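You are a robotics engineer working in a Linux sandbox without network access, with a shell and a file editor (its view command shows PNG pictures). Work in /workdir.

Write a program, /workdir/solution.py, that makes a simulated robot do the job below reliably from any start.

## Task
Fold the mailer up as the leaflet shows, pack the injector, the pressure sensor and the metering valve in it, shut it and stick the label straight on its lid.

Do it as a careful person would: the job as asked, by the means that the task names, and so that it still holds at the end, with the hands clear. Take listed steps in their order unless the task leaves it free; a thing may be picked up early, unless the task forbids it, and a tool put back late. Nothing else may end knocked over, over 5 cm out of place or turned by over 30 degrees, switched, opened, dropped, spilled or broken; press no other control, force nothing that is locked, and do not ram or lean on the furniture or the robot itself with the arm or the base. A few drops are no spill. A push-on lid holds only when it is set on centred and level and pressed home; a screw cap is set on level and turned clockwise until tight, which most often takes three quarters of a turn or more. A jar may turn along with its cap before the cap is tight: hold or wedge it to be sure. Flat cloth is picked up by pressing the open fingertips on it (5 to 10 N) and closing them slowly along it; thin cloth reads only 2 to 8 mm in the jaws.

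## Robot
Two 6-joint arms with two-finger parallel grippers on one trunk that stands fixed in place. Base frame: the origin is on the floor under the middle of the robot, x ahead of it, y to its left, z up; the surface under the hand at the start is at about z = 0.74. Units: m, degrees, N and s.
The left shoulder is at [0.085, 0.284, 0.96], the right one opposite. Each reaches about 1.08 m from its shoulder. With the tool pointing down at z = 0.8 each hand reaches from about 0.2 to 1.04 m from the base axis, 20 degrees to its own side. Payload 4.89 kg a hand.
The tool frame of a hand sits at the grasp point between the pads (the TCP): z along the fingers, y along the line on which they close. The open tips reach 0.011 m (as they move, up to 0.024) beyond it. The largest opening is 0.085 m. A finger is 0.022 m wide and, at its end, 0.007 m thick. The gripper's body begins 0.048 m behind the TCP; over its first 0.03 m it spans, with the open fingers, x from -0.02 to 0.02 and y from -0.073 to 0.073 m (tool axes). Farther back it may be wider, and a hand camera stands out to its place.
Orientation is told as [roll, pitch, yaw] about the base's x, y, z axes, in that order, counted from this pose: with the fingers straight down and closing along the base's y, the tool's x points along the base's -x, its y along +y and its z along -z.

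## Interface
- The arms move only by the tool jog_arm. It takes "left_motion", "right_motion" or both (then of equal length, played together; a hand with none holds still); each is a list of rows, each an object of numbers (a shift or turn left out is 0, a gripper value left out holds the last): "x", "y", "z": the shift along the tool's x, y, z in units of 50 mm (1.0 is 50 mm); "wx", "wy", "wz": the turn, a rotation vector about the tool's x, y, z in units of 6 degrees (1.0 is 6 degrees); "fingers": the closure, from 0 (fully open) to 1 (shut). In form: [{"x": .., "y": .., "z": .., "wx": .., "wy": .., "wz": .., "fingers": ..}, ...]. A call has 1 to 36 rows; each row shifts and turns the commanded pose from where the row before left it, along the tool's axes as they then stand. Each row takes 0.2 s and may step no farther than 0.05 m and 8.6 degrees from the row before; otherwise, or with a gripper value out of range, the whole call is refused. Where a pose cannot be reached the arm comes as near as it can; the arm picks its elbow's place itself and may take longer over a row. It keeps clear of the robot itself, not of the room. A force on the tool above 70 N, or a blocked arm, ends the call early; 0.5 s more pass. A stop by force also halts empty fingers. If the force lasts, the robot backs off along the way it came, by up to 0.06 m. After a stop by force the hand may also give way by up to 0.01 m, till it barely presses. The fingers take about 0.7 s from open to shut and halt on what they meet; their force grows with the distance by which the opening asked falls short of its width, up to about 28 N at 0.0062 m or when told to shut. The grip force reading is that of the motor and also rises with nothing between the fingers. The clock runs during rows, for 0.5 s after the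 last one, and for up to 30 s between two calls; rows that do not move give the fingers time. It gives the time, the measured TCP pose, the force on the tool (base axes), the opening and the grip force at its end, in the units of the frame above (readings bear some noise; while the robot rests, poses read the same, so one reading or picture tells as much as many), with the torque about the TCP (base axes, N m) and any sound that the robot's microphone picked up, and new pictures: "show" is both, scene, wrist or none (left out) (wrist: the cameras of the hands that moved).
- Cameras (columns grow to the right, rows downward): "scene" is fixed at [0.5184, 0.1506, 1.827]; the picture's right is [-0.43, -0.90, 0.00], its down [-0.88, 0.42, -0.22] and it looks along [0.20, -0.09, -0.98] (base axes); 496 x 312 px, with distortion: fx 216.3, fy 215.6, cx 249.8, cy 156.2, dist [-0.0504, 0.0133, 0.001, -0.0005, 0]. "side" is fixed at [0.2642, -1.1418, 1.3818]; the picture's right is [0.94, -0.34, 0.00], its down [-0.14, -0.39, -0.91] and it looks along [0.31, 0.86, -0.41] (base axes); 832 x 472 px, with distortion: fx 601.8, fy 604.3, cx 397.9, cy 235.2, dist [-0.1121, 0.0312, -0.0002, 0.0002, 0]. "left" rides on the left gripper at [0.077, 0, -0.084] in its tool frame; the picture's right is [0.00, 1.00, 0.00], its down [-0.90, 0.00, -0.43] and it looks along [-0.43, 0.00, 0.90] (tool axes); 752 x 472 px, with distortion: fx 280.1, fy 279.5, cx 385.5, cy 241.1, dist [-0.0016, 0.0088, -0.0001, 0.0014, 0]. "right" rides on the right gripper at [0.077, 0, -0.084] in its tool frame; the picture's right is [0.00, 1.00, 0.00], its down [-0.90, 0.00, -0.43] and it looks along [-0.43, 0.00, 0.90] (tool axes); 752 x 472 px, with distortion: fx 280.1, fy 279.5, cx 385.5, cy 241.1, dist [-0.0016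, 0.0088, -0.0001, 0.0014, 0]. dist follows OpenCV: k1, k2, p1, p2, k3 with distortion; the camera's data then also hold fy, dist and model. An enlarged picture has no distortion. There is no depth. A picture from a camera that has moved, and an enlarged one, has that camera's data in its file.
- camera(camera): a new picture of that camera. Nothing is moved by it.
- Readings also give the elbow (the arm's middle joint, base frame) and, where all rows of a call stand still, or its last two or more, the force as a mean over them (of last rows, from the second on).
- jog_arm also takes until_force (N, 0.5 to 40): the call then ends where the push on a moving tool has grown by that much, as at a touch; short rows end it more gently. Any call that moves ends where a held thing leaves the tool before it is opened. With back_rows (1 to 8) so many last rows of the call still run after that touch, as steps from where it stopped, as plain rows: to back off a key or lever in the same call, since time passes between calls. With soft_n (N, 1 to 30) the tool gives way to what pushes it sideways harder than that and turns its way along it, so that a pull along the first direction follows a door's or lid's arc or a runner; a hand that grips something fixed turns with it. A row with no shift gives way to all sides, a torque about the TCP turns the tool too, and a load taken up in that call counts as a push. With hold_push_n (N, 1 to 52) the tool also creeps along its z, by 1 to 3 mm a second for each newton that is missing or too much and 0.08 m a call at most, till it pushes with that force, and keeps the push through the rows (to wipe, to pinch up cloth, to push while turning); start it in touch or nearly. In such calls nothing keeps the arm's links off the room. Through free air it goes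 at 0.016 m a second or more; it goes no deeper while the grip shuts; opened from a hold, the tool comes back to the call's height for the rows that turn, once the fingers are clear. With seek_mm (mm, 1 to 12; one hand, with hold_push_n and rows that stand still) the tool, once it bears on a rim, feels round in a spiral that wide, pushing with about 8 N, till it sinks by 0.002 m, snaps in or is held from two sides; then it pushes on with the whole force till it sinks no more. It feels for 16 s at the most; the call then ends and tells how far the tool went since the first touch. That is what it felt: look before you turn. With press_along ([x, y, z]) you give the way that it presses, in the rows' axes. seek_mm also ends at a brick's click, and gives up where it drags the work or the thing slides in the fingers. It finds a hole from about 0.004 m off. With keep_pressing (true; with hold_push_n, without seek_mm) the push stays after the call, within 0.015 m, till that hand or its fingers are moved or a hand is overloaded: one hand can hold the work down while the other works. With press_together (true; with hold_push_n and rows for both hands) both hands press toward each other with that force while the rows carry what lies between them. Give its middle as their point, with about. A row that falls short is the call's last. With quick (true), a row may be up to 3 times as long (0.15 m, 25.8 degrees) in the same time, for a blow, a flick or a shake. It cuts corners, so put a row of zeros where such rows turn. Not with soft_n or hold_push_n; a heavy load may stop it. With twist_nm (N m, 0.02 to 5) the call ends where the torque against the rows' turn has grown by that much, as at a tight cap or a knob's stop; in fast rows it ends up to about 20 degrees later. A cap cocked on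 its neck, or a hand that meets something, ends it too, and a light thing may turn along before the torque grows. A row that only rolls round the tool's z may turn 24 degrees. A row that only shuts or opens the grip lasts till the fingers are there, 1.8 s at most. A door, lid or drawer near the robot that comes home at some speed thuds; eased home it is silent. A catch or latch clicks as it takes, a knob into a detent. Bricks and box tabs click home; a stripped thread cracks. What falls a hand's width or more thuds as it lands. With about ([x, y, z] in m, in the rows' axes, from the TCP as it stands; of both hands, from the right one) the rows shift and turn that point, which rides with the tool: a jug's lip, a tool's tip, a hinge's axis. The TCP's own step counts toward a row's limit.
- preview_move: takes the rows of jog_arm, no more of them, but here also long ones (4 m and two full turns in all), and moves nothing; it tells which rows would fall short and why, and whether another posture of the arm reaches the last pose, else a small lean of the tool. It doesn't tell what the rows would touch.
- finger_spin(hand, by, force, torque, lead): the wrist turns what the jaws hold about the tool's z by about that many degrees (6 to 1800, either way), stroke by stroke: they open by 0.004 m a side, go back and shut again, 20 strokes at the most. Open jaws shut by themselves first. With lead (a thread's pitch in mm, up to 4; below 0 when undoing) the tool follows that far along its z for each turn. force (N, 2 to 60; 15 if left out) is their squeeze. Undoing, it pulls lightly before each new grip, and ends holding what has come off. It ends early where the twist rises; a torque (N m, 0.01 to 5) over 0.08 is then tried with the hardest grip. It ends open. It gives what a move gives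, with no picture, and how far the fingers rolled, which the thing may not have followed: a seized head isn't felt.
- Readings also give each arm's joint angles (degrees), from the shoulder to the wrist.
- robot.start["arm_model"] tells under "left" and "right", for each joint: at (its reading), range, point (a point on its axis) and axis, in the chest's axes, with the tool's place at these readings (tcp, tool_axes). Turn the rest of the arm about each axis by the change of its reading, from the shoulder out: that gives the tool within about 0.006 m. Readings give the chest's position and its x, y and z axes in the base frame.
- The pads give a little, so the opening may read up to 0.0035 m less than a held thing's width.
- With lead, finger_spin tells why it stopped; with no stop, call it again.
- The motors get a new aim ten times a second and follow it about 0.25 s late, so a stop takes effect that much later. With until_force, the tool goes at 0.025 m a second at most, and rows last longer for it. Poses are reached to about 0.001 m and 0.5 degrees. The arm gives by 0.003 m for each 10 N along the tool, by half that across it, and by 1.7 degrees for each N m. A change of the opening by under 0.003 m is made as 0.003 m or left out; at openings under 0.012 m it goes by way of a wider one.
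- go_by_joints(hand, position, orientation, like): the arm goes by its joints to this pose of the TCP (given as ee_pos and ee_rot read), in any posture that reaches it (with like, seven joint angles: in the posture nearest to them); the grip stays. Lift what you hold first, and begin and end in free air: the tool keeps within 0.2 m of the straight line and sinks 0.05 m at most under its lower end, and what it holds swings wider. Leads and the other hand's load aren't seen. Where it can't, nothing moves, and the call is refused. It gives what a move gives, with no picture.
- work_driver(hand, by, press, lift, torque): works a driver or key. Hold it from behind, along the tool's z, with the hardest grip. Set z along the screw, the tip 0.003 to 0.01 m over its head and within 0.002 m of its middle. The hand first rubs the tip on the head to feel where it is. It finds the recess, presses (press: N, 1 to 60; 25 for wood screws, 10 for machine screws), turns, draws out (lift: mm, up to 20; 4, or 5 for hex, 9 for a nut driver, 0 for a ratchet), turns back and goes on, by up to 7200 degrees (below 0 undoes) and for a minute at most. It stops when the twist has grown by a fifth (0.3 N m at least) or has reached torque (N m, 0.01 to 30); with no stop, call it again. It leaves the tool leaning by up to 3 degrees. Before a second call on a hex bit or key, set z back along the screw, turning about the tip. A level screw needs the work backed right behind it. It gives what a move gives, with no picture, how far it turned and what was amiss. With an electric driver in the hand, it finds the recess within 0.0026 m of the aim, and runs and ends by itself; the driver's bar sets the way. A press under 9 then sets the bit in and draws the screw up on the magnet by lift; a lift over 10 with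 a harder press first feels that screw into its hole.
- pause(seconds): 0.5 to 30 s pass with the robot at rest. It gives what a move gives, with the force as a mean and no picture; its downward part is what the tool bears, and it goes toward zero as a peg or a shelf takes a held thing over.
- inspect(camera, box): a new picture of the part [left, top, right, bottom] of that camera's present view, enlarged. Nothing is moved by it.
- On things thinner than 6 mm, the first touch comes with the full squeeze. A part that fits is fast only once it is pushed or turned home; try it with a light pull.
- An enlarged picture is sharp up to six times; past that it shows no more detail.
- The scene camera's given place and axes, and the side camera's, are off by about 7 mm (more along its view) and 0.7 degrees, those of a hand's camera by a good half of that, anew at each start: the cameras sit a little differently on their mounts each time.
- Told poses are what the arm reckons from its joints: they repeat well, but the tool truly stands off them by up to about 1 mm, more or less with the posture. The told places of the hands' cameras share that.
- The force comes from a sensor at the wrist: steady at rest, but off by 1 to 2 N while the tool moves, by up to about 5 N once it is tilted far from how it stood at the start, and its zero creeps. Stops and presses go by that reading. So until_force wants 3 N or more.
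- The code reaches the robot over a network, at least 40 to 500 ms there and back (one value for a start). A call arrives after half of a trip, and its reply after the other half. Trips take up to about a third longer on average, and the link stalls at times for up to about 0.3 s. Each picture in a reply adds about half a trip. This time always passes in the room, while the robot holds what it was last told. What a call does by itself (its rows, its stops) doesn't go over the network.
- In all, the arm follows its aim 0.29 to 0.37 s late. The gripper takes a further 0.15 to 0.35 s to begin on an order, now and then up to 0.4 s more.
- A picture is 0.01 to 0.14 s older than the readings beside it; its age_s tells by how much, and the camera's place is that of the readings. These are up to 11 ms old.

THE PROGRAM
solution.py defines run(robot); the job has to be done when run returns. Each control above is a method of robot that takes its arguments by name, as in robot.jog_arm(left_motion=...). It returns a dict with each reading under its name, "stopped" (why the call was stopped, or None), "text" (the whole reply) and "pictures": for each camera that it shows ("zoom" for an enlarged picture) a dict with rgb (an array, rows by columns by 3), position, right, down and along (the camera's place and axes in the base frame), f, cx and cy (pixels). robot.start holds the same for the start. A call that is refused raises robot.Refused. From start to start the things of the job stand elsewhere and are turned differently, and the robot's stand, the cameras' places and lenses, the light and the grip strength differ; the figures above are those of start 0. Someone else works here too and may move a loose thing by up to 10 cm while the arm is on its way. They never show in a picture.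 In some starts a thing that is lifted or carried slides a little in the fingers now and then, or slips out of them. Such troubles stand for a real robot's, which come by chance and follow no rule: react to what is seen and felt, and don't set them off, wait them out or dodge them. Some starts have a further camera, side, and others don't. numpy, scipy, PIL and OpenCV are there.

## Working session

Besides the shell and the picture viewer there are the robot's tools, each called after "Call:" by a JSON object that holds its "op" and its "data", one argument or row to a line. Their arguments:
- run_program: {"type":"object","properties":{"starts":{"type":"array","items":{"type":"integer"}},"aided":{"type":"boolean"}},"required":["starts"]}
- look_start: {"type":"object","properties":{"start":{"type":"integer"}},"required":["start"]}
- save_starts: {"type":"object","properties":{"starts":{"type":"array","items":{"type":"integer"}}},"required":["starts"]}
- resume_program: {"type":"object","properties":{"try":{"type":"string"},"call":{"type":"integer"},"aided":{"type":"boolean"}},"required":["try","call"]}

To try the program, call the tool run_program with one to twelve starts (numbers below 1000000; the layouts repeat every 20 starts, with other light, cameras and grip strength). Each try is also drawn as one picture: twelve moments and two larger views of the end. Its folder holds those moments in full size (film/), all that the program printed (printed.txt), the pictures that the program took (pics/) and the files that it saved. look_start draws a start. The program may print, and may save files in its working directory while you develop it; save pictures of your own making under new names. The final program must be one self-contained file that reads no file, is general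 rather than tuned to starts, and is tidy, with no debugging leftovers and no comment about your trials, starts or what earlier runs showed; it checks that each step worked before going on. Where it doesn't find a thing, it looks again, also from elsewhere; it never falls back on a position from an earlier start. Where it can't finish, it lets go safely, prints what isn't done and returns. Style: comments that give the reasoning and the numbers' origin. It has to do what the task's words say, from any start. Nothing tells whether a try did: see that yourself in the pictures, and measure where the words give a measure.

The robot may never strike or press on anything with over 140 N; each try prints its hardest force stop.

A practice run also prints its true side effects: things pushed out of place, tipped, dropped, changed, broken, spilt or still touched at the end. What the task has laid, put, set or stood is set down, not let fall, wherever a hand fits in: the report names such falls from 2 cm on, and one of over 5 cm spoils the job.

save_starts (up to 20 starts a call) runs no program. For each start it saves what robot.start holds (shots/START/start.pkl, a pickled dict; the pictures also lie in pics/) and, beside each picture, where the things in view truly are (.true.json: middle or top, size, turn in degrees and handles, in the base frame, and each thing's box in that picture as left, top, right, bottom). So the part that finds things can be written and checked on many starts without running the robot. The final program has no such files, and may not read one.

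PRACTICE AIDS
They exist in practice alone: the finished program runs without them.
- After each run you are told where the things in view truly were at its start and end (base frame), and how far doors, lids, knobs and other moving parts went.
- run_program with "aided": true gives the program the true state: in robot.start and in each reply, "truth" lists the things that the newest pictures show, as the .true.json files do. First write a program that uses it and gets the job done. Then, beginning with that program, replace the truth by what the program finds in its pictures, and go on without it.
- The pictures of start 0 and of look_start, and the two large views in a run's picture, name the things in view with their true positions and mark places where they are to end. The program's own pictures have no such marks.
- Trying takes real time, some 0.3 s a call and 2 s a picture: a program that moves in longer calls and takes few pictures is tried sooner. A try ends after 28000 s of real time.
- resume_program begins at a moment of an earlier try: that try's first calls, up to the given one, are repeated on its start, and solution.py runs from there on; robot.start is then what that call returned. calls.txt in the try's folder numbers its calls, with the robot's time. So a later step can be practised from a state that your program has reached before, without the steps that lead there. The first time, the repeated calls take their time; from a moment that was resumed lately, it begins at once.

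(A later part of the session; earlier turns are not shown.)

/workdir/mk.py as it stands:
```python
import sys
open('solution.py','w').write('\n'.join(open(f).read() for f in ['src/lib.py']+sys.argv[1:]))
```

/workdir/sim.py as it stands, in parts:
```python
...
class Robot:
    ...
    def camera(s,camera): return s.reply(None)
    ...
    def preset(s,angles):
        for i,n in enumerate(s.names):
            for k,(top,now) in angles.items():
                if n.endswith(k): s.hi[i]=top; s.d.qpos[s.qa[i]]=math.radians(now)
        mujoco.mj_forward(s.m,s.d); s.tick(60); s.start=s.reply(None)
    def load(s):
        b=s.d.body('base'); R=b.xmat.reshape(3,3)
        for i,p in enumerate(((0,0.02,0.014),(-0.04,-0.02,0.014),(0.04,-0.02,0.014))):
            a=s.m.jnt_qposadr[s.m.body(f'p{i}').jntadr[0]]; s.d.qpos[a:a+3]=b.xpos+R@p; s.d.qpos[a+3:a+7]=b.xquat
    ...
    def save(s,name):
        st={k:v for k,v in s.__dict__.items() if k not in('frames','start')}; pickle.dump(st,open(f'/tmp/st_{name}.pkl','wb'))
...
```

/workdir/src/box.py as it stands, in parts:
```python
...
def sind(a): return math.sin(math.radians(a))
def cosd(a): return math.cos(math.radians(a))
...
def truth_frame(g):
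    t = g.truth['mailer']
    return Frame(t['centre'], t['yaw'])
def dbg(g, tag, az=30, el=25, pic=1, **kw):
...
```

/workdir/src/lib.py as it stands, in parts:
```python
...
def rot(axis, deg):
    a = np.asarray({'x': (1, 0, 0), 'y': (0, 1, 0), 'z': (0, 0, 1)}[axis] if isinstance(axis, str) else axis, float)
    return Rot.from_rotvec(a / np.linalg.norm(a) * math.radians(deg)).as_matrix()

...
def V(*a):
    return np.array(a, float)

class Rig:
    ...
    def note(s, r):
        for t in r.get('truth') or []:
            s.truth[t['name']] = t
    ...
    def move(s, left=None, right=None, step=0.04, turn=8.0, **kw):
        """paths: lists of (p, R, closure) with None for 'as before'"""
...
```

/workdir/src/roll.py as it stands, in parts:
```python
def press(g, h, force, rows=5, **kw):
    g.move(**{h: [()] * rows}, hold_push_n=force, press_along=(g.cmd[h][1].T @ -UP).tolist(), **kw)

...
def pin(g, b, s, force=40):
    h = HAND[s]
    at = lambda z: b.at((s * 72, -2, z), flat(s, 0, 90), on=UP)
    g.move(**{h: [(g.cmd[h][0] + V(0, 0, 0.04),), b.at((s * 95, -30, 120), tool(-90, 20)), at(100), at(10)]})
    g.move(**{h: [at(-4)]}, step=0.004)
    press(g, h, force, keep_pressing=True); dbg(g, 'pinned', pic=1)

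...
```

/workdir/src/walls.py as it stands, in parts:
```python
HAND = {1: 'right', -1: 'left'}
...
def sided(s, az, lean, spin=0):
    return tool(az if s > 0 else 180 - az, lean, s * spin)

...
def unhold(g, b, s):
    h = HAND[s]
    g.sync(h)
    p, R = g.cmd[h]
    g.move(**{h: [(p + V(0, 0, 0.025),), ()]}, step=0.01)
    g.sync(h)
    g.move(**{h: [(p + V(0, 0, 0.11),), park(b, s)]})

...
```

View /workdir/v/sheet.png

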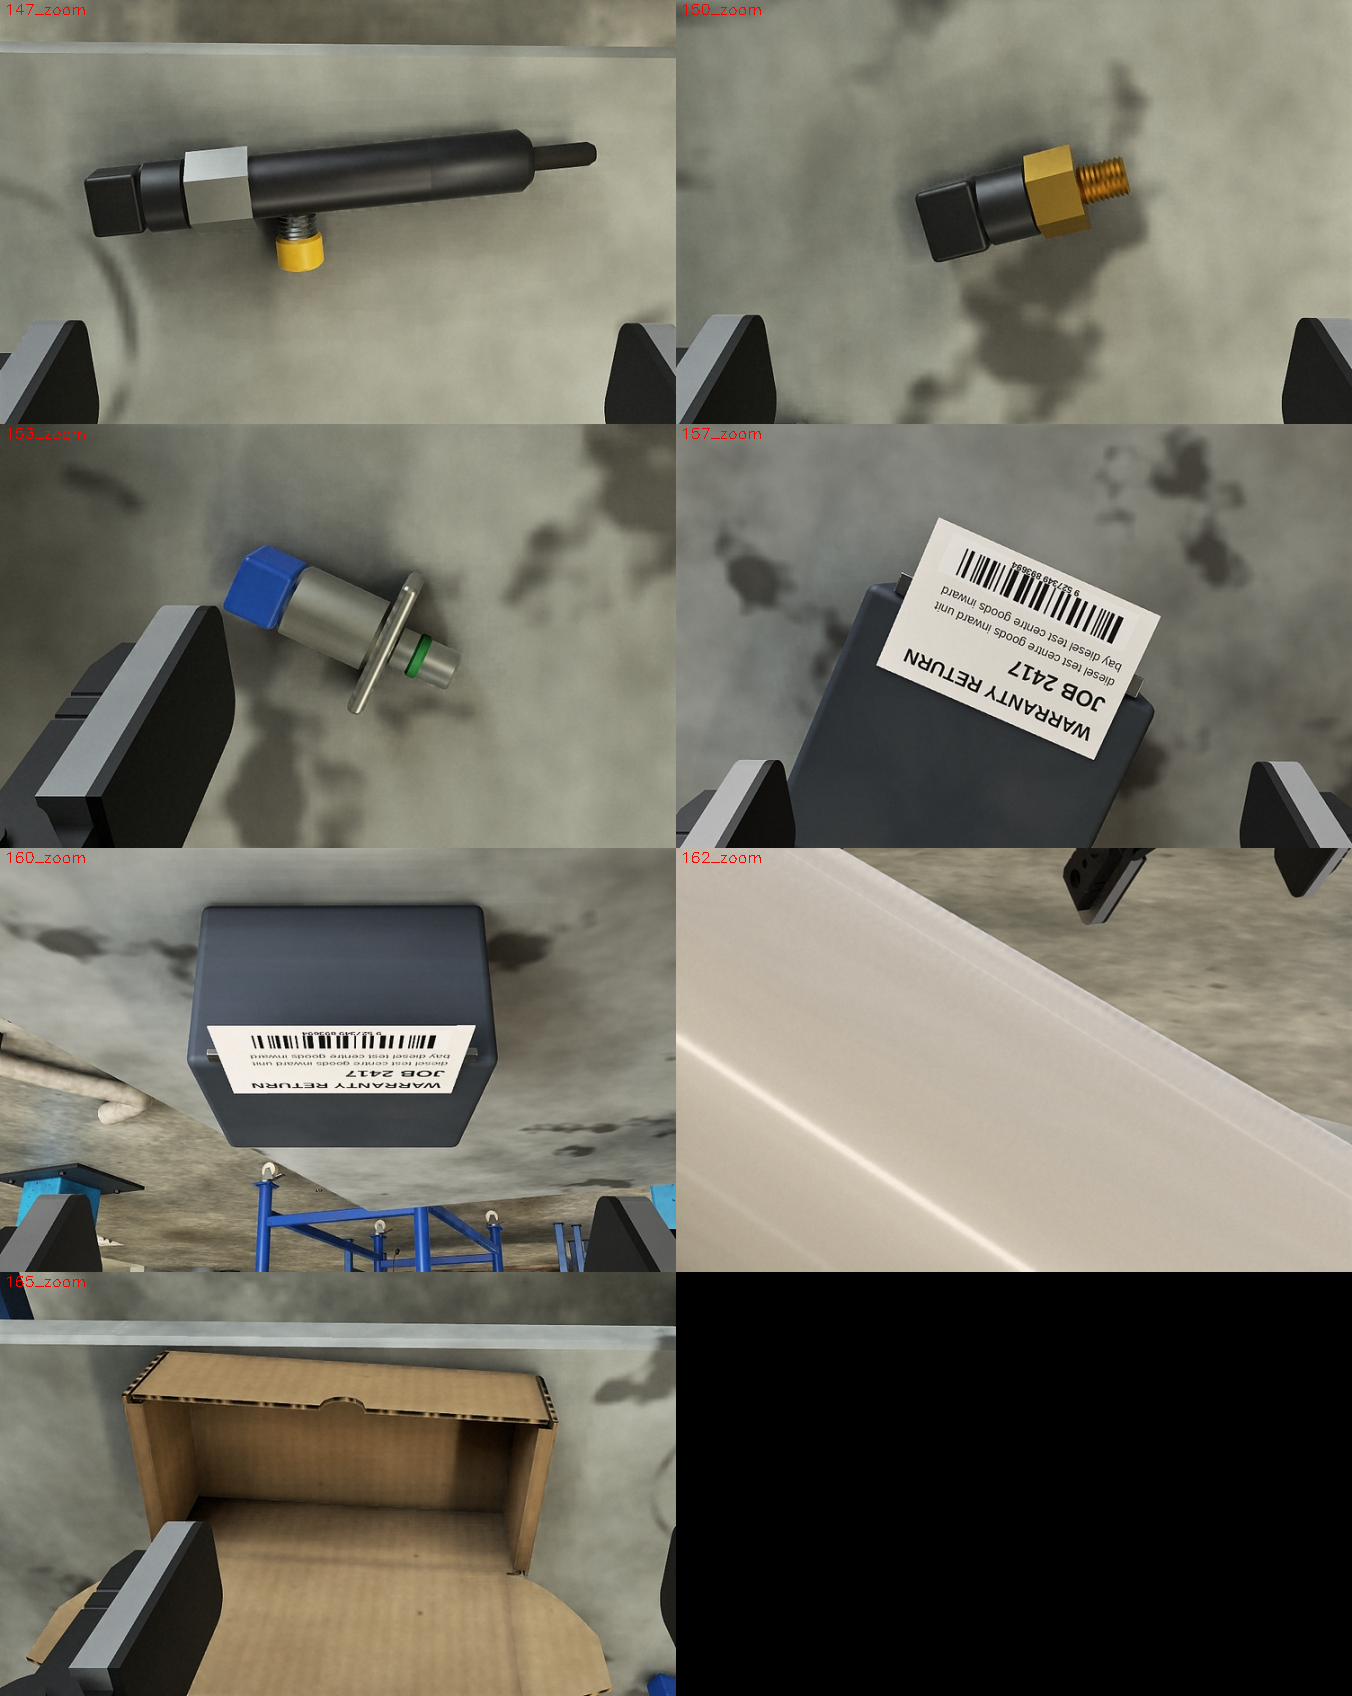

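```bash
cd /workdir
cat sim.py
```

```text
"""My own rough model of the blank and two floating grippers, with the robot's call interface."""
import sys, math, time, pickle, numpy as np, mujoco, cv2
from scipy.spatial.transform import Rotation as Rot
import kin
T=2.9; SPRING=0.12; PADMU=0.9
def mirror(p): return [(-a,b) for a,b in p]
EAR=[(100.2,52.3),(141,52.3),(144.5,56),(144.5,83.5),(119,99.5),(100.2,100.5)]
WING=[(91.5,102.5),(103,104),(112,110),(122,121),(135.5,142),(135.5,171),(91.5,187)]
PAN={ # name: parent, pivot(u,v), axis, polygon, crease length
 'front wall':('base',(0,-49.2),(-1,0),[(-100.2,-49.2),(100.2,-49.2),(100.2,-101.8),(-100.2,-101.8)],200),
 'back wall':('base',(0,49.2),(1,0),[(-100.2,49.2),(100.2,49.2),(100.2,101.8),(-100.2,101.8)],200),
 'lid':('back wall',(0,101.8),(1,0),[(-91.5,101.8),(91.5,101.8),(91.5,196),(-91.5,196)],183),
 'tuck flap':('lid',(0,196),(1,0),[(-87,196),(87,196),(87,222),(81,236),(66,242),(-66,242),(-81,236),(-87,222)],174)}
for s,n in ((1,'right'),(-1,'left')):
    m=(lambda p:p) if s>0 else mirror
    PAN[n+' front ear']=('front wall',(s*100.2,-75),(0,-s),m([(a,-b) for a,b in EAR]),48)
    PAN[n+' back ear']=('back wall',(s*100.2,75),(0,-s),m(EAR),48)
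    PAN[n+' lid wing']=('lid',(s*91.5,145),(0,-s),m(WING),85)
    PAN[n+' outer wall']=('base',(s*103.6,0),(0,-s),m([(103.6,-46),(125,-50.7),(156.7,-50.7),(156.7,50.7),(125,50.7),(103.6,46)]),99)
    PAN[n+' wall top']=(n+' outer wall',(s*156.7,0),(0,-s),m([(156.7,-46.7),(163.3,-46.7),(163.3,46.7),(156.7,46.7)]),140)
    PAN[n+' inner wall']=(n+' wall top',(s*163.3,0),(0,-s),m([(163.3,-46.5),(214.3,-43.5),(214.3,43.5),(163.3,46.5)]),140)
BASE=[(-103.6,-49.2),(103.6,-49.2),(103.6,49.2),(-103.6,49.2)]
def f(a): return ' '.join(f'{x:.6g}' for x in np.ravel(a))
def ext(g): 
    y=37-(85.4-g*1000)/2; return (10.5+math.sqrt(57.5**2-y*y)-44)/1000
def build(edge,o,yaw,mu,parts):
    assets=[]
    def body(n):
        if n=='base': piv=(0,0); poly=BASE; head=f'<body name="base" pos="{o[0]} {o[1]} {0.74+T/2000}" euler="0 0 {yaw}"><joint type="free" name="base" armature="0.0002" damping="0.0005"/>'
        else:
            par,piv,ax,poly,L=PAN[n]; pp=(0,0) if par=='base' else PAN[par][1]
            head=f'<body name="{n}" pos="{(piv[0]-pp[0])/1000} {(piv[1]-pp[1])/1000} 0"><joint name="{n}" axis="{ax[0]} {ax[1]} 0" range="-22 180" solreflimit="0.004 1" stiffness="{1.1*L/200}" damping="{0.012*L/200}" armature="{4e-5}" frictionloss="{0.028*L/200}" solreffriction="0.003 1" solimpfriction="0.99 0.999 0.001"/>'
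        assets.append(f'<mesh name="{n}" vertex="{f([[(a-piv[0])/1000,(b-piv[1])/1000,z*T/2000] for a,b in poly for z in (-1,1)])}"/>')
        G='density="165" friction="0.39" rgba="0.75 0.58 0.36 1"'
        if n=='base':
            geo=''.join(f'<geom name="base{i}" type="box" pos="{(a+b)/2000} {(c+d)/2000} 0" size="{(b-a)/2000} {(d-c)/2000} {T/2000}" {G}/>' for i,(a,b,c,d) in enumerate([(-95.1,95.1,-49.2,49.2),(99.1,103.6,-49.2,49.2),(-103.6,-99.1,-49.2,49.2)]))
        else: geo=f'<geom name="{n}" type="mesh" mesh="{n}" {G}/>'
        if 'inner' in n: geo+=f'<geom name="{n} tab" type="box" pos="{0.0524 if "right" in n else -0.0524} 0 0" size="0.0015 0.008 {T/2000}" {G}/>'
        return head+geo+''.join(body(k) for k,v in PAN.items() if v[0]==n)+'</body>'
    box=body('base'); hands=''; eq=''; act=''
    for h,c in (('left','0.3 0.35 0.6 1'),('right','0.6 0.3 0.3 1')):
        G=f'friction="{mu}" priority="1" contype="{2 if h=="left" else 4}" conaffinity="{5 if h=="left" else 3}" rgba="{c}" mass="0"'
        hands+=f'<body name="{h}_m" mocap="true"/><body name="{h}" gravcomp="1"><freejoint name="{h}"/><inertial pos="0 0 0" mass="2" diaginertia="0.02 0.02 0.02"/>'
        hands+=f'<geom name="{h} palm" type="box" size="0.013 0.03 0.025" pos="0 0 -0.076" {G}/><geom name="{h} base" type="cylinder" size="0.0385 0.024" pos="0 0 -0.124" {G}/><geom name="{h} wrist" type="cylinder" size="0.042 0.065" pos="0 0 -0.212" {G}/>'
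        hands+=f'<geom name="{h} camera" type="box" size="0.013 0.013 0.013" pos="0.079 0 -0.095" euler="0 -25 0" {G}/><geom name="{h} stalk" type="box" size="0.02 0.005 0.005" pos="0.052 0 -0.11" euler="0 -30 0" {G}/><geom name="{h} extra" type="box" size="0.012 0.018 0.018" pos="-0.043 0 -0.102" {G}/>'
        for s in (1,-1):
            def prism(n,pts,w):
                assets.append(f'<mesh name="{h}{n}{s}" vertex="{f([[x/1000*(0.7 if n=="knuckle" and z>20 else 1),y/1000,z/1000] for x in (-w,w) for y,z in pts])}"/>'); return f'<geom name="{h} {n}{s}" type="mesh" mesh="{h}{n}{s}" {G}/>'
            def bar(a,b,r): return [(c[0]+r*math.cos(t),c[1]+r*math.sin(t)) for c in (a,b) for t in np.arange(8)*math.pi/4+0.2]
            I='<inertial pos="0 0 0" mass="0.015" diaginertia="3e-6 3e-6 3e-6"/>'; L='solimplimit="0.95 0.99 0.001" solreflimit="0.005 1" axis="1 0 0"'
            hands+=f'<body pos="0 0 -0.139" euler="0 0 {0 if s>0 else 180}">'
            hands+=f'<body gravcomp="1" name="{h}dr{s}" pos="0 0.0306 0.0549">{I}<joint name="{h}d{s}" range="0 45.84" armature="0.005" damping="0.1" {L}/>'+prism('driver',bar((0,0),(31.5,-4.1),6.5),11)
            hands+=f'<body gravcomp="1" name="{h}co{s}" pos="0 0.0315 -0.0041">{I}<joint name="{h}c{s}" range="-90 0" armature="0.001" {L}/>'+prism('coupler',bar((0,0),(6.1,47.6),5.5),11)+'</body></body>'
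            hands+=f'<body gravcomp="1" pos="0 0.0132 0.0609">{I}<joint range="-17 45.84" armature="0.001" stiffness="{SPRING}" springref="150" damping="0.00125" {L}/>'+prism('knuckle',bar((0,0),(37,44),5.5),19.5)
            hands+=f'<body gravcomp="1" name="{h}fo{s}" pos="0 0.055 0.0375">{I}<joint range="-50 50" armature="0.001" pos="0 -0.018 0.0065" {L}/>'+prism('follower',[(-19,45),(-15,45),(-12.5,39),(4.5,7),(5.5,1),(-0.5,-2),(-23.5,5),(-23.5,13)],7.5)
            hands+=f'<geom name="{h} pad{s}" type="box" size="0.011 0.0034 0.01875" pos="0 -0.0221 0.03227" {G.replace(str(mu),str(PADMU),1).replace('contype="2" conaffinity="5"','contype="10" conaffinity="13"').replace('contype="4" conaffinity="3"','contype="20" conaffinity="19"')}/><site name="{h}tip{s}" pos="0 -0.0255 0.032"/></body></body></body>'
            eq+=f'<connect anchor="0 0 0" body1="{h}fo{s}" body2="{h}co{s}" solimp="0.95 0.99 0.001" solref="0.005 1"/>'
            act+=f'<position name="{h}{s}" joint="{h}d{s}" kp="50" kv="1" forcerange="-2.5 2.5"/>'
        hands+='</body>'
        eq+=f'<joint joint1="{h}d1" joint2="{h}d-1" solimp="0.95 0.99 0.001" solref="0.005 1"/>'
    eq+=''.join(f'<connect name="{n}tab" body1="{n} inner wall" body2="base" anchor="{s*0.0531} 0 0" active="false" solref="0.004 1"/>' for s,n in ((1,'right'),(-1,'left')))
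    loose=''.join(f'<body name="p{i}" pos="0.3 {0.3*i} -1"><freejoint/><geom type="box" size="{f(sz)}" mass="{ms}" friction="0.5" rgba="0.2 0.2 0.2 1"/></body>' for i,(sz,ms) in enumerate(parts))
    return f'''<mujoco><option timestep="0.001" integrator="implicitfast" cone="elliptic" impratio="10"><flag midphase="disable" multiccd="enable"/></option>
<default><geom solref="0.004 1" solimp="0.95 0.99 0.001"/></default><asset>{''.join(assets)}</asset>
<worldbody><geom name="table" type="box" size="0.35 0.6 0.015" pos="{edge+0.35} 0 0.725" friction="0.39" rgba="0.75 0.77 0.75 1"/><geom type="plane" size="3 3 1" pos="0 0 -1.05" group="4"/>{box}{hands}{loose}</worldbody><equality>{eq}</equality><actuator>{act}</actuator></mujoco>'''
def _drive():
    from scipy.optimize import brentq
    R=lambda a,p:np.array([p[0]*math.cos(a)-p[1]*math.sin(a),p[0]*math.sin(a)+p[1]*math.cos(a)]); out=[]
    for a in np.linspace(0,0.8,30):
        C=np.array([30.6,54.9])+R(a,(37.6,43.5)); P=lambda b:np.array([13.2,60.9])+R(b,(37,44))
        b=brentq(lambda b:np.linalg.norm(P(b)-C)-math.hypot(18,6.5),a-0.15,a+0.15); out.append((-2*(P(b)[0]-7.5)/1000,a))
    return np.array(out).T
DRIVE=_drive()
class Refused(Exception): pass
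class Robot:
    Refused=Refused
    def __init__(s,edge=0.55,o=(0.57,0),yaw=-90,keep=0.55,mu=0.45,noise=0.0,seed=0,quiet=False):
        s.m=m=mujoco.MjModel.from_xml_string(build(edge,o,yaw,mu,[((0.072,0.011,0.011),0.25),((0.03,0.011,0.011),0.08),((0.033,0.011,0.011),0.12)])); s.d=d=mujoco.MjData(m)
        s.keep=keep; s.edge=edge; s.rng=np.random.default_rng(seed); s.noise=noise; s.quiet=quiet
        s.names=list(PAN); s.j=np.array([m.joint(n).id for n in s.names]); s.qa=m.jnt_qposadr[s.j]; s.len=np.array([PAN[n][4] for n in s.names])/200
        s.hi=np.zeros(len(s.j)); s.lo=np.zeros(len(s.j))
        s.H=('left','right'); s.cmd={'left':[np.array([0.6,0.3,1.0]),kin.DOWN.copy()],'right':[np.array([0.6,-0.25,1.0]),kin.DOWN.copy()]}
        s.aim={h:[s.cmd[h][0].copy(),s.cmd[h][1].copy()] for h in s.H}; s.bias={h:s.rng.normal(0,noise*0.7,3) for h in s.H}; s.err={h:np.zeros(3) for h in s.H}
        s.want={h:0.0854 for h in s.H}; s.gaim={h:0.0854 for h in s.H}; s.keepp={}; s.q={h:None for h in s.H}; s.sounds=[]; s.hits={}; s.frames=[]
        s.b={h:m.body(h).id for h in s.H}; s.ja={h:(m.joint(h).qposadr[0],m.joint(h).dofadr[0]) for h in s.H}
        s.lastgap={h:-1 for h in s.H}
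        for h in s.H:
            a,b=s.ja[h]; d.qpos[a:a+3]=s.cmd[h][0]; d.qpos[a+3:a+7]=Rot.from_matrix(s.cmd[h][1]).as_quat(scalar_first=True)
            m.dof_damping[b:b+3]=260; m.dof_damping[b+3:b+6]=1.6
        s.F={h:np.zeros(3) for h in s.H}
        mujoco.mj_forward(m,d); s.tick(20); s.start=s.reply(None)
    def opening(s,h): return float((s.d.site(h+'tip1').xpos-s.d.site(h+'tip-1').xpos)@s.d.xmat[s.b[h]].reshape(3,3)[:,1])
    def tick(s,n):
        m,d=s.m,s.d
        for _ in range(n):
            q=np.degrees(d.qpos[s.qa]); s.hi=np.maximum(s.hi,q); s.lo=np.minimum(s.lo,q)
            rest=s.keep*(np.maximum(s.hi-8.4,0)+np.minimum(s.lo+8.4,0)); w=np.maximum(np.maximum(s.hi,-s.lo),8.4)
            kk=np.maximum(0.2,0.135/np.radians(w-s.keep*(w-8.4))); m.jnt_stiffness[s.j]=s.len*kk; m.qpos_spring[s.qa]=np.radians(rest)-np.clip(rest/10,-1,1)*0.028/kk
            for i,h in enumerate(s.H):
                s.gaim[h]+=np.clip(s.want[h]-s.gaim[h],-0.0006,0.0006); d.ctrl[2*i:2*i+2]=0.86 if s.gaim[h]<1e-4 else np.interp(-s.gaim[h],*DRIVE)
                b=s.b[h]; R=d.xmat[b].reshape(3,3); e=s.aim[h][0]+s.bias[h]+s.err[h]-d.xpos[b]; E=s.aim[h][1]@R.T
                d.xfrc_applied[b,:3]=5000*e-2200*R[:,2]*(e@R[:,2]); d.xfrc_applied[b,3:]=17*np.array([E[2,1]-E[1,2],E[0,2]-E[2,0],E[1,0]-E[0,1]])
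            mujoco.mj_step(m,d,5)
            for h in s.H: s.F[h]=0.9*s.F[h]+0.1*(260*d.qvel[s.ja[h][1]:s.ja[h][1]+3]-d.xfrc_applied[s.b[h],:3])
        for n,k in (('right',1),('left',-1)):
            e=m.equality(n+'tab').id
            if not d.eq_active[e] and d.qpos[m.joint(n+' inner wall').qposadr[0]]>1:
                a=d.body(n+' inner wall'); b=d.body('base'); p=b.xmat.reshape(3,3).T@(a.xpos+a.xmat.reshape(3,3)@[k*0.0531,0,0]-b.xpos)
                if np.linalg.norm(p-[k*0.097,0,0])<0.0009: m.eq_data[e,3:6]=[k*0.097,0,0]; d.eq_active[e]=1; s.sounds.append('click')
        F={h:np.zeros(3) for h in s.H}; c6=np.zeros(6)
        for i in range(d.ncon):
            c=d.contact[i]; r=[m.body_rootid[m.geom_bodyid[g]] for g in c.geom]
            for h in s.H:
                if s.b[h] in r:
                    mujoco.mj_contactForce(m,d,i,c6); fw=c.frame.reshape(3,3).T@c6[:3]; F[h]+=fw if r[1]==s.b[h] else -fw
                    k=r.index(s.b[h]); a,b=m.geom(c.geom[k]).name,m.geom(c.geom[1-k]).name
                    if c6[0]>0.15: key=(a.rstrip('-1'),b); s.hits[key]=max(s.hits.get(key,0),c6[0])
    def pose(s,h): return s.d.xpos[s.b[h]]-s.bias[h], s.d.xmat[s.b[h]].reshape(3,3).copy()
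    def truth(s):
        b=s.d.body('base'); R=b.xmat.reshape(3,3)
        out=[dict(name='mailer',centre=np.round(b.xpos,4).tolist(),yaw=round(math.degrees(math.atan2(R[1,0],R[0,0])),1),tilt=round(math.degrees(math.acos(min(1,R[2,2])))))]
        out+=[dict(name='mailer '+n,now=round(math.degrees(s.d.qpos[a]),1),pivot=s.d.body(n).xpos.tolist(),axis=s.d.xaxis[j].tolist()) for n,a,j in zip(s.names,s.qa,s.j)]
        return out
    def reply(s,stopped):
        r=dict(stopped=stopped,clock=round(s.d.time,1),text=('sound: '+', '.join(s.sounds)) if s.sounds else 'clock',truth=s.truth(),pictures={}); s.sounds=[]
        for h in s.H:
            p,R=s.pose(h); r[h+'_ee_pos']=np.round(p,4).tolist(); r[h+'_ee_rot']=np.round(kin.to_rpy(R),1).tolist()
            r[h+'_contact_force']=np.round(s.F[h],1).tolist(); r[h+'_finger_gap']=round(s.opening(h),4); r[h+'_ft_torque']=[0,0,0]
        return r
    def reach(s,h):
        q,e=kin.ik(h,*s.cmd[h],s.q[h],25); s.q[h]=q
        if (e>2e-3 or q[2]<12) and not s.quiet: print(f'   !! {h} reach e={e:.3f} q={np.round(q)} at {np.round(s.cmd[h][0],3)}')
    def jog_arm(s,left_motion=None,right_motion=None,until_force=None,hold_push_n=None,press_along=None,keep_pressing=False,show=None,**kw):
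        rows={h:r for h,r in zip(s.H,(left_motion,right_motion)) if r}; n=len(next(iter(rows.values()))); assert n<=36 and not kw,kw
        F0={h:s.F[h].copy() for h in s.H}; stopped=None
        for h in rows: s.keepp.pop(h,None)
        def creep(h,N,ax):
            a=s.cmd[h][1]@ax; dd=a*np.clip((N+s.F[h]@a)*0.0015,-0.03,0.03)*0.05; s.cmd[h][0]=s.cmd[h][0]+dd; s.aim[h][0]=s.aim[h][0]+dd
        ax=np.array(press_along if press_along is not None else [0,0,1.0]); ax=ax/np.linalg.norm(ax)
        for i in range(n+1):
            st={}; k=4
            for h in rows:
                w=rows[h][i] if i<n else {}
                dp=np.array([w.get(a,0) for a in 'xyz'])*0.05; rv=np.array([w.get('w'+a,0) for a in 'xyz'])*6
                assert np.linalg.norm(dp)<=0.0501 and (np.linalg.norm(rv)<=8.6 or (abs(rv[2])<=24 and np.hypot(*rv[:2])<1e-6)),(dp,rv)
                st[h]=(s.cmd[h][1]@dp,np.radians(rv))
                if np.linalg.norm(dp)>1e-4: s.err[h]=0.6*s.err[h]+0.8*s.rng.normal(0,s.noise*0.5,3)
                if 'fingers' in w:
                    s.want[h]=0.0854*(1-w['fingers'])
                    if not dp.any() and not rv.any(): k=max(k,int(abs(s.want[h]-s.gaim[h])/0.006)+5)
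                if until_force: k=max(k,math.ceil(np.linalg.norm(dp)/0.025/0.05))
            if i==n: k=10
            for j in range(k):
                for h,(dp,rv) in st.items():
                    dR=Rot.from_rotvec(rv/k/2).as_matrix() if rv.any() else None
                    st[h]=(dp,rv); s.cmd[h][0]=s.cmd[h][0]+dp/k
                    if dR is not None: s.cmd[h][1]=s.cmd[h][1]@dR@dR
                    if hold_push_n: creep(h,hold_push_n,ax)
                for h,(N,a) in s.keepp.items(): creep(h,N,a)
                for h in s.H: s.aim[h]=[s.cmd[h][0].copy(),s.cmd[h][1].copy()]
                s.tick(10)
                for h in s.H:
                    if np.linalg.norm(s.F[h])>70: stopped=f'stopped in row {i+1} ({h} hand): the force on the tool passed its limit'
                    if until_force and h in rows and i<n and np.linalg.norm(s.F[h]-F0[h])>until_force: stopped=f'stopped in row {i+1} ({h} hand): the force on the tool changed by as much as was asked'
                if stopped: break
            if stopped:
                for h in rows: s.cmd[h]=list(s.pose(h)); s.cmd[h][0]=s.cmd[h][0]-s.err[h]; s.aim[h]=[s.cmd[h][0].copy(),s.cmd[h][1].copy()]
                s.tick(100); break
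            if i%6==5 or i==n-1:
                for h in rows: s.reach(h)
        if keep_pressing and not stopped:
            for h in rows: s.keepp[h]=(hold_push_n,ax)
        return s.reply(stopped)
    def pause(s,seconds): s.tick(int(seconds*200)); return s.reply(None)
    def camera(s,camera): return s.reply(None)
    def inspect(s,camera,box): return s.reply(None)
    def preset(s,angles):
        for i,n in enumerate(s.names):
            for k,(top,now) in angles.items():
                if n.endswith(k): s.hi[i]=top; s.d.qpos[s.qa[i]]=math.radians(now)
        mujoco.mj_forward(s.m,s.d); s.tick(60); s.start=s.reply(None)
    def load(s):
        b=s.d.body('base'); R=b.xmat.reshape(3,3)
        for i,p in enumerate(((0,0.02,0.014),(-0.04,-0.02,0.014),(0.04,-0.02,0.014))):
            a=s.m.jnt_qposadr[s.m.body(f'p{i}').jntadr[0]]; s.d.qpos[a:a+3]=b.xpos+R@p; s.d.qpos[a+3:a+7]=b.xquat
    def contacts(s):
        sh=lambda n:''.join(w[0] for w in n.split()) if ' ' in n else n
        if s.hits and not s.quiet: print('      ',', '.join(f'{a[0].upper()}{a.split()[1]}>{sh(b)} {v:.1f}' for (a,b),v in s.hits.items()))
        s.hits={}
    def view(s,az,el,at=None,span=0.5,W=420,Hh=300):
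        m,d=s.m,s.d; b=d.body('base'); c=b.xpos+[0.02,0,0.05] if at is None else b.xpos+b.xmat.reshape(3,3)@np.array(at)/1000
        a,e=math.radians(az),math.radians(el); fw=np.array([math.cos(a)*math.cos(e),math.sin(a)*math.cos(e),-math.sin(e)]); rt=np.array([math.sin(a),-math.cos(a),0]); dn=np.cross(fw,rt)
        x,y=np.meshgrid((np.arange(W)-W/2)/W*span,(np.arange(Hh)-Hh/2)/W*span); v=(fw*1.2+x[...,None]*rt+y[...,None]*dn).reshape(-1,3); v/=np.linalg.norm(v,axis=1)[:,None]
        m.bvh_aabb[:,3:]=np.maximum(m.bvh_aabb[:,3:],0.4); n=len(v); gid=np.zeros(n,np.int32); dist=np.zeros(n); nor=np.zeros(n*3)
        mujoco.mj_multiRay(m,d,c-fw*1.2,v.ravel(),np.array([1,1,1,0,0,0],np.uint8),1,-1,gid,dist,nor,n,10)
        L=np.array([-0.4,0.3,0.85]); sh=0.55+0.45*(nor.reshape(-1,3)@L)
        im=np.where(gid[:,None]>=0,m.geom_rgba[gid,:3]*sh[:,None].clip(0.2,1)*1.15,1).reshape(Hh,W,3); g=gid.reshape(Hh,W)
        im[1:][g[1:]!=g[:-1]]*=0.5; im[:,1:][g[:,1:]!=g[:,:-1]]*=0.5
        return (im.clip(0,1)[...,::-1]*255).astype(np.uint8).copy()
    def shot(s,tag,az=30,el=25,**kw):
        if s.quiet: return
        im=s.view(az,el,**kw); cv2.putText(im,tag,(4,14),0,0.5,(0,0,200),1); s.frames.append(im)
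    def film(s,path='v/sim.png'):
        fr=s.frames[-12:]
        if not fr: return
        while len(fr)%3: fr.append(fr[0]*0)
        cv2.imwrite(path,np.vstack([np.hstack(fr[i:i+3]) for i in range(0,len(fr),3)]))
    def save(s,name):
        st={k:v for k,v in s.__dict__.items() if k not in('frames','start')}; pickle.dump(st,open(f'/tmp/st_{name}.pkl','wb'))
    def restore(s,name):
        q=s.quiet; s.__dict__.update(pickle.load(open(f'/tmp/st_{name}.pkl','rb'))); s.quiet=q; s.start=s.reply(None)
if __name__=='__main__':
    ns={'SIM':1}; exec(open('solution.py').read(),ns); r=Robot(**eval('dict('+(sys.argv[2] if len(sys.argv)>2 else '')+')')); t=time.time()
    if len(sys.argv)>1 and sys.argv[1]!='-': r.restore(sys.argv[1])
    try: ns['run'](r)
    finally: r.film(); print(f'sim {r.d.time:.0f} s in {time.time()-t:.0f} s')
```

```bash
cd /workdir && cat > src/lid.py <<'E'

HINGE = V(0, 49.2, 54.05)
def along(a): return V(0, -sind(a), cosd(a))
def crease(lid): return HINGE + 94.2 * along(lid)

def tuck(g, b, s):
    h = HAND[s]
    def at(lid, fold, gap=7, out=0):
        T = rot('x', lid + fold) @ sided(s, 0, 20, 90)
        return b.at(crease(lid) + V(s * 25, 0, 0) + (18 + out) * along(lid + fold), T, gap)
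    g.move(**{h: [b.at((s * 110, -20, 215), sided(s, 0, 20, 90), 40), at(0, 0, 40, 50), at(0, 0, 40), at(0, 0)]}); dbg(g, 'on tuck', 90 * s, 10, at=(0, 50, 110))
    g.move(**{h: [at(-50 * k, 142 * k) for k in np.linspace(0, 1, 13)[1:]]}); dbg(g, 'tuck', 90 * s, 10, at=(0, 50, 110))
    g.move(**{h: [at(-57, 128), at(-64, 112), at(-64, 100)]}); dbg(g, 'lid back', 90 * s, 10, at=(0, 50, 110))
    g.move(**{h: [at(-52, 88), at(-40, 78), at(-30, 72, 22), at(-30, 72, 22, 50)]}); dbg(g, 'tuck off', 90 * s, 10, at=(0, 50, 110), pic=2)

def wing(g, b, s, lid=-28):
    h = HAND[s]
    T, D, N, U = rot('x', lid) @ sided(s, 0, 60, -90), along(lid), along(lid + 90), V(s, 0, 0)
    def at(u, front, back=None, d=50):
        back = front if back is None else back
        return b.at(HINGE + (91.5 + u) * U + d * D + (front + back) / 2 * N, T, front - back)
    g.move(**{h: [b.at((s * 175, 60, 200), T), at(70, -25), at(32, -25), at(32, -8), at(33, 14), at(26, 26)]}); dbg(g, 'wing 50', 0, 60, at=(s * 90, 70, 100), span=0.3)
    g.move(**{h: [at(18, 27, -5), at(14, 27, -22), at(5, 26, -22)]}); dbg(g, 'wing 90', 0, 60, at=(s * 90, 70, 100), span=0.3)
    g.move(**{h: [at(-5, 25, -22), at(-10, 24, -4), at(-34, 23, -3)]}); dbg(g, 'wing 140', 0, 60, at=(s * 90, 70, 100), span=0.3)
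    g.move(**{h: [at(-32, 4.5, -1.5), (), (), ()]}); dbg(g, 'wing 175', pic=0)
    g.move(**{h: [at(-32, 24, -10), at(-5, 26, -16), at(20, 26, -16), at(70, 26, -16)]}); dbg(g, 'wing off', 0, 60, at=(s * 90, 70, 100), span=0.3, pic=2)

def steady(g, b, s, force=25):
    h = HAND[s]
    at = lambda z: b.at((s * 104, 0, z), sided(s, 0, 20, 90))
    g.move(**{h: [b.at((s * 150, -10, 170), sided(s, 0, 20, 90)), b.at((s * 115, 0, 85), sided(s, 0, 20, 90)), at(62)]})
    g.move(**{h: [at(51)]}, step=0.004)
    press(g, h, force, keep_pressing=True); dbg(g, 'steady', pic=0)

def shut(g, b, s):
    h = HAND[s]
    u = V(-s * 10, 0, 0)
    def tool_at(lean): return rot('x', lean) @ sided(s, 0, 15, 90)
    def vee(lid, fold, d=26):
        """fingertips on lid and tuck flap, d from their crease"""
        lean = lid + fold / 2 - 90
        gap = 2 * d * cosd(fold / 2) + 2.9
        return b.at(crease(lid) + u - (d * sind(fold / 2) - 3) * along(lean), tool_at(lean), gap)
    def behind(lid, lean, gap, d=14, off=0):
        """the back finger's tip on the lid, d from the tuck crease"""
        T = tool_at(lean)
        return b.at(crease(lid) + u - d * along(lid) + (1.45 + off) * along(lid - 90) + along(lean + 90) * gap / 2, T, gap)
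    def ahead(lid, fold, lean, gap, rho=28, off=0):
        """the front finger's tip on the tuck flap, rho from its crease"""
        T = tool_at(lean)
        return b.at(crease(lid) + u + rho * along(lid + fold) + (1.45 + off) * along(lid + fold - 90) - along(lean + 90) * gap / 2, T, gap)
    g.move(**{h: [b.at((s * 40, 40, 240), tool_at(0), 70), behind(-28, 0, 70, -50, 45), behind(-28, 0, 70, 6, 16)] + [behind(a, 0, 70, 6) for a in (-20, -5, 10, 25, 38)]}); dbg(g, 'lid 38', 90 * s, 5, at=(0, 0, 100), span=0.35)
    g.move(**{h: [vee(42, 80), vee(44, 92)]}); dbg(g, 'vee', 90 * s, 5, at=(0, 0, 100), span=0.35)
    g.move(**{h: [vee(48, 104), vee(54, 112), vee(60, 112)]}); dbg(g, 'vee 60', 90 * s, 5, at=(0, 0, 100), span=0.35)
    g.move(**{h: [vee(65, 110), vee(70, 106)]}); dbg(g, 'vee 70', 90 * s, 5, at=(0, 0, 100), span=0.35)
    g.move(**{h: [behind(72, 25, 60, 24), behind(80, 15, 60, 22), behind(91, 8, 60, 20)]}); dbg(g, 'down', 90 * s, 5, at=(0, 0, 100), span=0.35)
    g.move(**{h: [behind(90, 8, 60, 20, 40)]}); dbg(g, 'let go', 90 * s, 5, at=(0, 0, 100), span=0.35, pic=2)
E
cat > src/r6.py <<'E'
def run(robot):
    if 'SIM' in globals(): robot.preset({'front wall':(130,90),'back wall':(146,90),'ear':(172,90),'outer wall':(104,90),'wall top':(97,90),'inner wall':(110,90)})
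    g = Rig(robot)
    g.note(robot.camera(camera='scene'))
    pin(g, truth_frame(g), 1)
    tuck(g, truth_frame(g), -1)
    wing(g, truth_frame(g), -1)
    unhold(g, truth_frame(g), 1)
    pin(g, truth_frame(g), -1)
    wing(g, truth_frame(g), 1)
    unhold(g, truth_frame(g), -1)
    dbg(g, 'end', pic=2)
    save(g, 'lid')
E
cat > src/r7.py <<'E'
def run(robot):
    if 'SIM' in globals(): robot.load()
    g = Rig(robot)
    g.note(robot.camera(camera='scene'))
    steady(g, truth_frame(g), -1)
    shut(g, truth_frame(g), 1)
E
python3 mk.py src/box.py src/walls.py src/roll.py src/lid.py src/r6.py && python3 sim.py - "edge=0.603,o=(0.67,-0.03),yaw=-90" 2>&1 | sed -E 's/(fw|bw|[lr][fb]e|[lr]ow|[lr]wt|[lr]iw)=[0-9]+ //g' | cut -c1-200
```

```text
[pinned] t=8 (0.670 -0.030 -90.1 t0) L F[0, 0, 0] e0 g85 R F[5, 0, 40] e6 g0
       Rpad>rp 26.8, Rcoupler>fw 6.5, Rpad>base0 16.5
[on tuck] t=12 lid=8 tf=-2 (0.669 -0.030 -90.2 t0) L F[1, 1, 4] e1 g8 R F[4, 0, 40] e6 g0
       Rpad>base0 17.9, Rcoupler>fw 5.7, Rpad>rp 26.8, Lpad>tf 18.4
[tuck] t=15 lid=-24 tf=130 (0.669 -0.030 -90.2 t0) L F[6, 2, 55] e11 g10 R F[2, 0, 40] e6 g0
       Rpad>base0 18.2, Rcoupler>fw 6.3, Lpad>tf 37.9, Rpad>rp 26.7, Lpad>lid 33.8, Lfollower>lid 1.5
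[lid back] t=17 lid=-23 tf=80 (0.668 -0.030 -90.2 t0) L F[13, 0, 40] e11 g8 R F[0, 0, 38] e7 g0
       Rpad>base0 19.6, Rcoupler>fw 14.5, Lpad>lid 12.9, Lpad>tf 56.3, Rpad>rp 26.5
[tuck off] t=19 lid=-4 tf=66 (0.668 -0.030 -90.2 t0) L F[0, 0, 0] e0 g20 R F[0, 0, 40] e7 g0
       Rpad>base0 20.4, Lpad>lid 4.5, Lpad>tf 28.6, Rpad>rp 26.5
   !! left reach e=0.087 q=[  -4.   37.  101.  157.   22. -175.] at [0.725 0.111 0.948]
   !! left reach e=0.599 q=[  -7.   45.   66.   65.   34. -175.] at [0.734 0.165 0.95 ]
   !! left reach e=0.520 q=[  -3.   48.   77.   94.   32. -175.] at [0.734 0.115 0.855]
   !! left reach e=0.521 q=[  -2.   47.   78.   94.   31. -175.] at [0.724 0.108 0.861]
[wing 50] t=24 lid=-4 tf=64 llw=19 (0.670 -0.033 -92.1 t0) L F[0, 0, 0] e0 g0 R F[0, -6, 40] e7 g0
       Rpad>base0 24.6, Rpad>rp 26.5, Lpad>lp 28.4, Rcoupler>fw 2.1, Lpad>llw 26.7
   !! left reach e=0.504 q=[  -1.   51.   74.   96.   30. -175.] at [0.744 0.084 0.848]
[wing 90] t=25 lid=-16 tf=64 llw=-9 (0.670 -0.033 -92.1 t0) L F[0, 1, 1] e0 g47 R F[0, -3, 40] e7 g0
       Rpad>base0 20.9, Rcoupler>fw 1.8, Rpad>rp 26.4, Lfollower>llw 2.0
   !! left reach e=0.477 q=[   2.   51.   74.  101.   29. -175.] at [0.738 0.048 0.853]
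[wing 140] t=26 lid=-14 tf=64 llw=-4 (0.670 -0.032 -92.1 t0) L F[0, 0, 1] e0 g24 R F[0, -2, 40] e7 g0
       Rpad>base0 20.0, Rcoupler>fw 2.0, Lfollower>llw 2.0, Rpad>rp 26.4, Lcoupler>llw 1.9
   !! left reach e=0.478 q=[   2.   52.   73.  100.   29. -175.] at [0.745 0.05  0.849]
[wing 175] t=28 lid=-15 tf=63 llw=-5 (0.670 -0.032 -92.1 t0) L F[0, 0, 1] e0 g4 R F[1, -1, 40] e6 g0
       Rpad>base0 19.6, Rcoupler>fw 2.0, Lcoupler>llw 1.7, Rpad>rp 26.4
   !! left reach e=0.543 q=[  -5.   50.   75.   89.   33. -175.] at [0.742 0.15  0.85 ]
   !! left reach e=0.547 q=[  -6.   50.   75.   88.   33. -175.] at [0.742 0.15  0.85 ]
[wing off] t=29 lid=-9 tf=63 llw=7 (0.670 -0.032 -92.2 t0) L F[0, 0, 0] e0 g41 R F[1, 0, 40] e6 g0
       Rpad>base0 19.4, Rcoupler>fw 2.1, Lcoupler>llw 1.5, Rpad>rp 26.5, Lfollower>llw 1.4
   !! left reach e=0.636 q=[   3.   45.   66.   87.   60. -175.] at [0.711 0.125 0.888]
   !! left reach e=0.716 q=[  16.   34.   85.  118.   87. -175.] at [0.673 0.094 0.885]
   !! left reach e=0.855 q=[  27.   31.  107.  165.  111. -175.] at [0.636 0.064 0.882]
[pinned] t=44 lid=-7 tf=60 llw=10 (0.670 -0.032 -92.0 t0) L F[4, 0, 40] e6 g0 R F[0, 0, 0] e0 g0
       Rpad>base0 16.4, Rcoupler>fw 1.7, Rpad>rp 25.5, Lpad>lp 27.0, Lcoupler>fw 4.8, Lpad>base0 17.5
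[wing 50] t=49 lid=-5 tf=60 rlw=12 llw=10 (0.671 -0.030 -90.3 t0) L F[1, 6, 40] e7 g0 R F[0, 0, 0] e0 g0
       Lpad>base0 23.4, Lcoupler>fw 5.1, Lpad>lp 26.8, Rpad>rp 24.2, Rpad>rlw 26.0
[wing 90] t=50 lid=-14 tf=60 rlw=-6 llw=10 (0.671 -0.030 -90.3 t0) L F[1, 3, 40] e6 g0 R F[0, -1, 1] e0 g47
       Lpad>base0 18.9, Lcoupler>fw 4.6, Lpad>lp 26.4, Rfollower>rlw 1.8
[wing 140] t=51 lid=-12 tf=60 llw=10 (0.671 -0.030 -90.3 t0) L F[2, 2, 40] e6 g0 R F[0, 0, 1] e0 g24
       Lpad>base0 18.5, Lcoupler>fw 4.3, Rfollower>rlw 1.9, Lpad>lp 26.5, Rcoupler>rlw 1.5
[wing 175] t=52 lid=-13 tf=60 rlw=-2 llw=10 (0.671 -0.030 -90.2 t0) L F[2, 1, 40] e6 g0 R F[0, 0, 1] e0 g4
       Lpad>base0 18.6, Lcoupler>fw 4.1, Rcoupler>rlw 1.5, Lpad>lp 26.5
[wing off] t=54 lid=-9 tf=60 rlw=5 llw=10 (0.671 -0.030 -90.2 t0) L F[2, 0, 40] e6 g0 R F[0, 0, 0] e0 g41
       Lpad>base0 18.8, Lcoupler>fw 4.0, Rcoupler>rlw 1.3, Lpad>lp 26.5, Rfollower>rlw 1.6
[end] t=59 lid=-8 tf=60 rlw=6 llw=11 (0.671 -0.030 -90.3 t0) L F[0, 0, 0] e0 g0 R F[0, 0, 0] e0 g41
       Lpad>base0 15.9, Lcoupler>fw 3.3, Lpad>lp 25.2
sim 59 s in 9 s
```

```bash
cd /workdir && python3 -c "
import json
d=json.load(open('shots/14/pics/000_scene.true.json'))
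for t in d['things']:
    if t['name'] in ('mailer lid','mailer right front ear'): print(t)
"; grep -h -o -E "[a-z]+=-[0-9]+" runs/*/printed.txt | sort | uniq -c | sort -k2 | awk '{printf "%s(%s) ",$2,$1}'; echo; grep -h -E "': -[0-9]{2}" runs/01[2-5]*/printed.txt | cut -c1-260 | head -12
```

```text
{'name': 'mailer right front ear', 'centre': [0.651, -0.134, 0.741], 'handles': [[0.656, -0.149, 0.741]], 'moves': 'turns', 'axis': [-1.0, -0.08, 0.0], 'pivot': [0.647, -0.113, 0.741], 'now': -0.0, 'shut_open': [90.0, 0.0], 'box': [253, 187, 268, 201]}
lbe=-3(1) lfe=-2(1) lid=-2(4) lid=-3(2) lid=-4(6) lid=-5(1) lid=-6(1) llw=-2(4) rfe=-2(1) rlw=-4(1) rlw=-6(1) rlw=-7(1) 
   ang: {'front wall': 142.4, 'left front ear': -16.2, 'right front ear': -16.2} [([0.657, -0.003, 0.741], -86.0, 0)]
   ang: {'front wall': 138.1, 'left front ear': -10.2, 'right front ear': -10.2} [([0.659, -0.003, 0.741], -85.0, 0)]
   ang: {'front wall': 146.1, 'left front ear': -24.9, 'right front ear': -24.9} [([0.673, -0.001, 0.741], -78.0, 0)]
```

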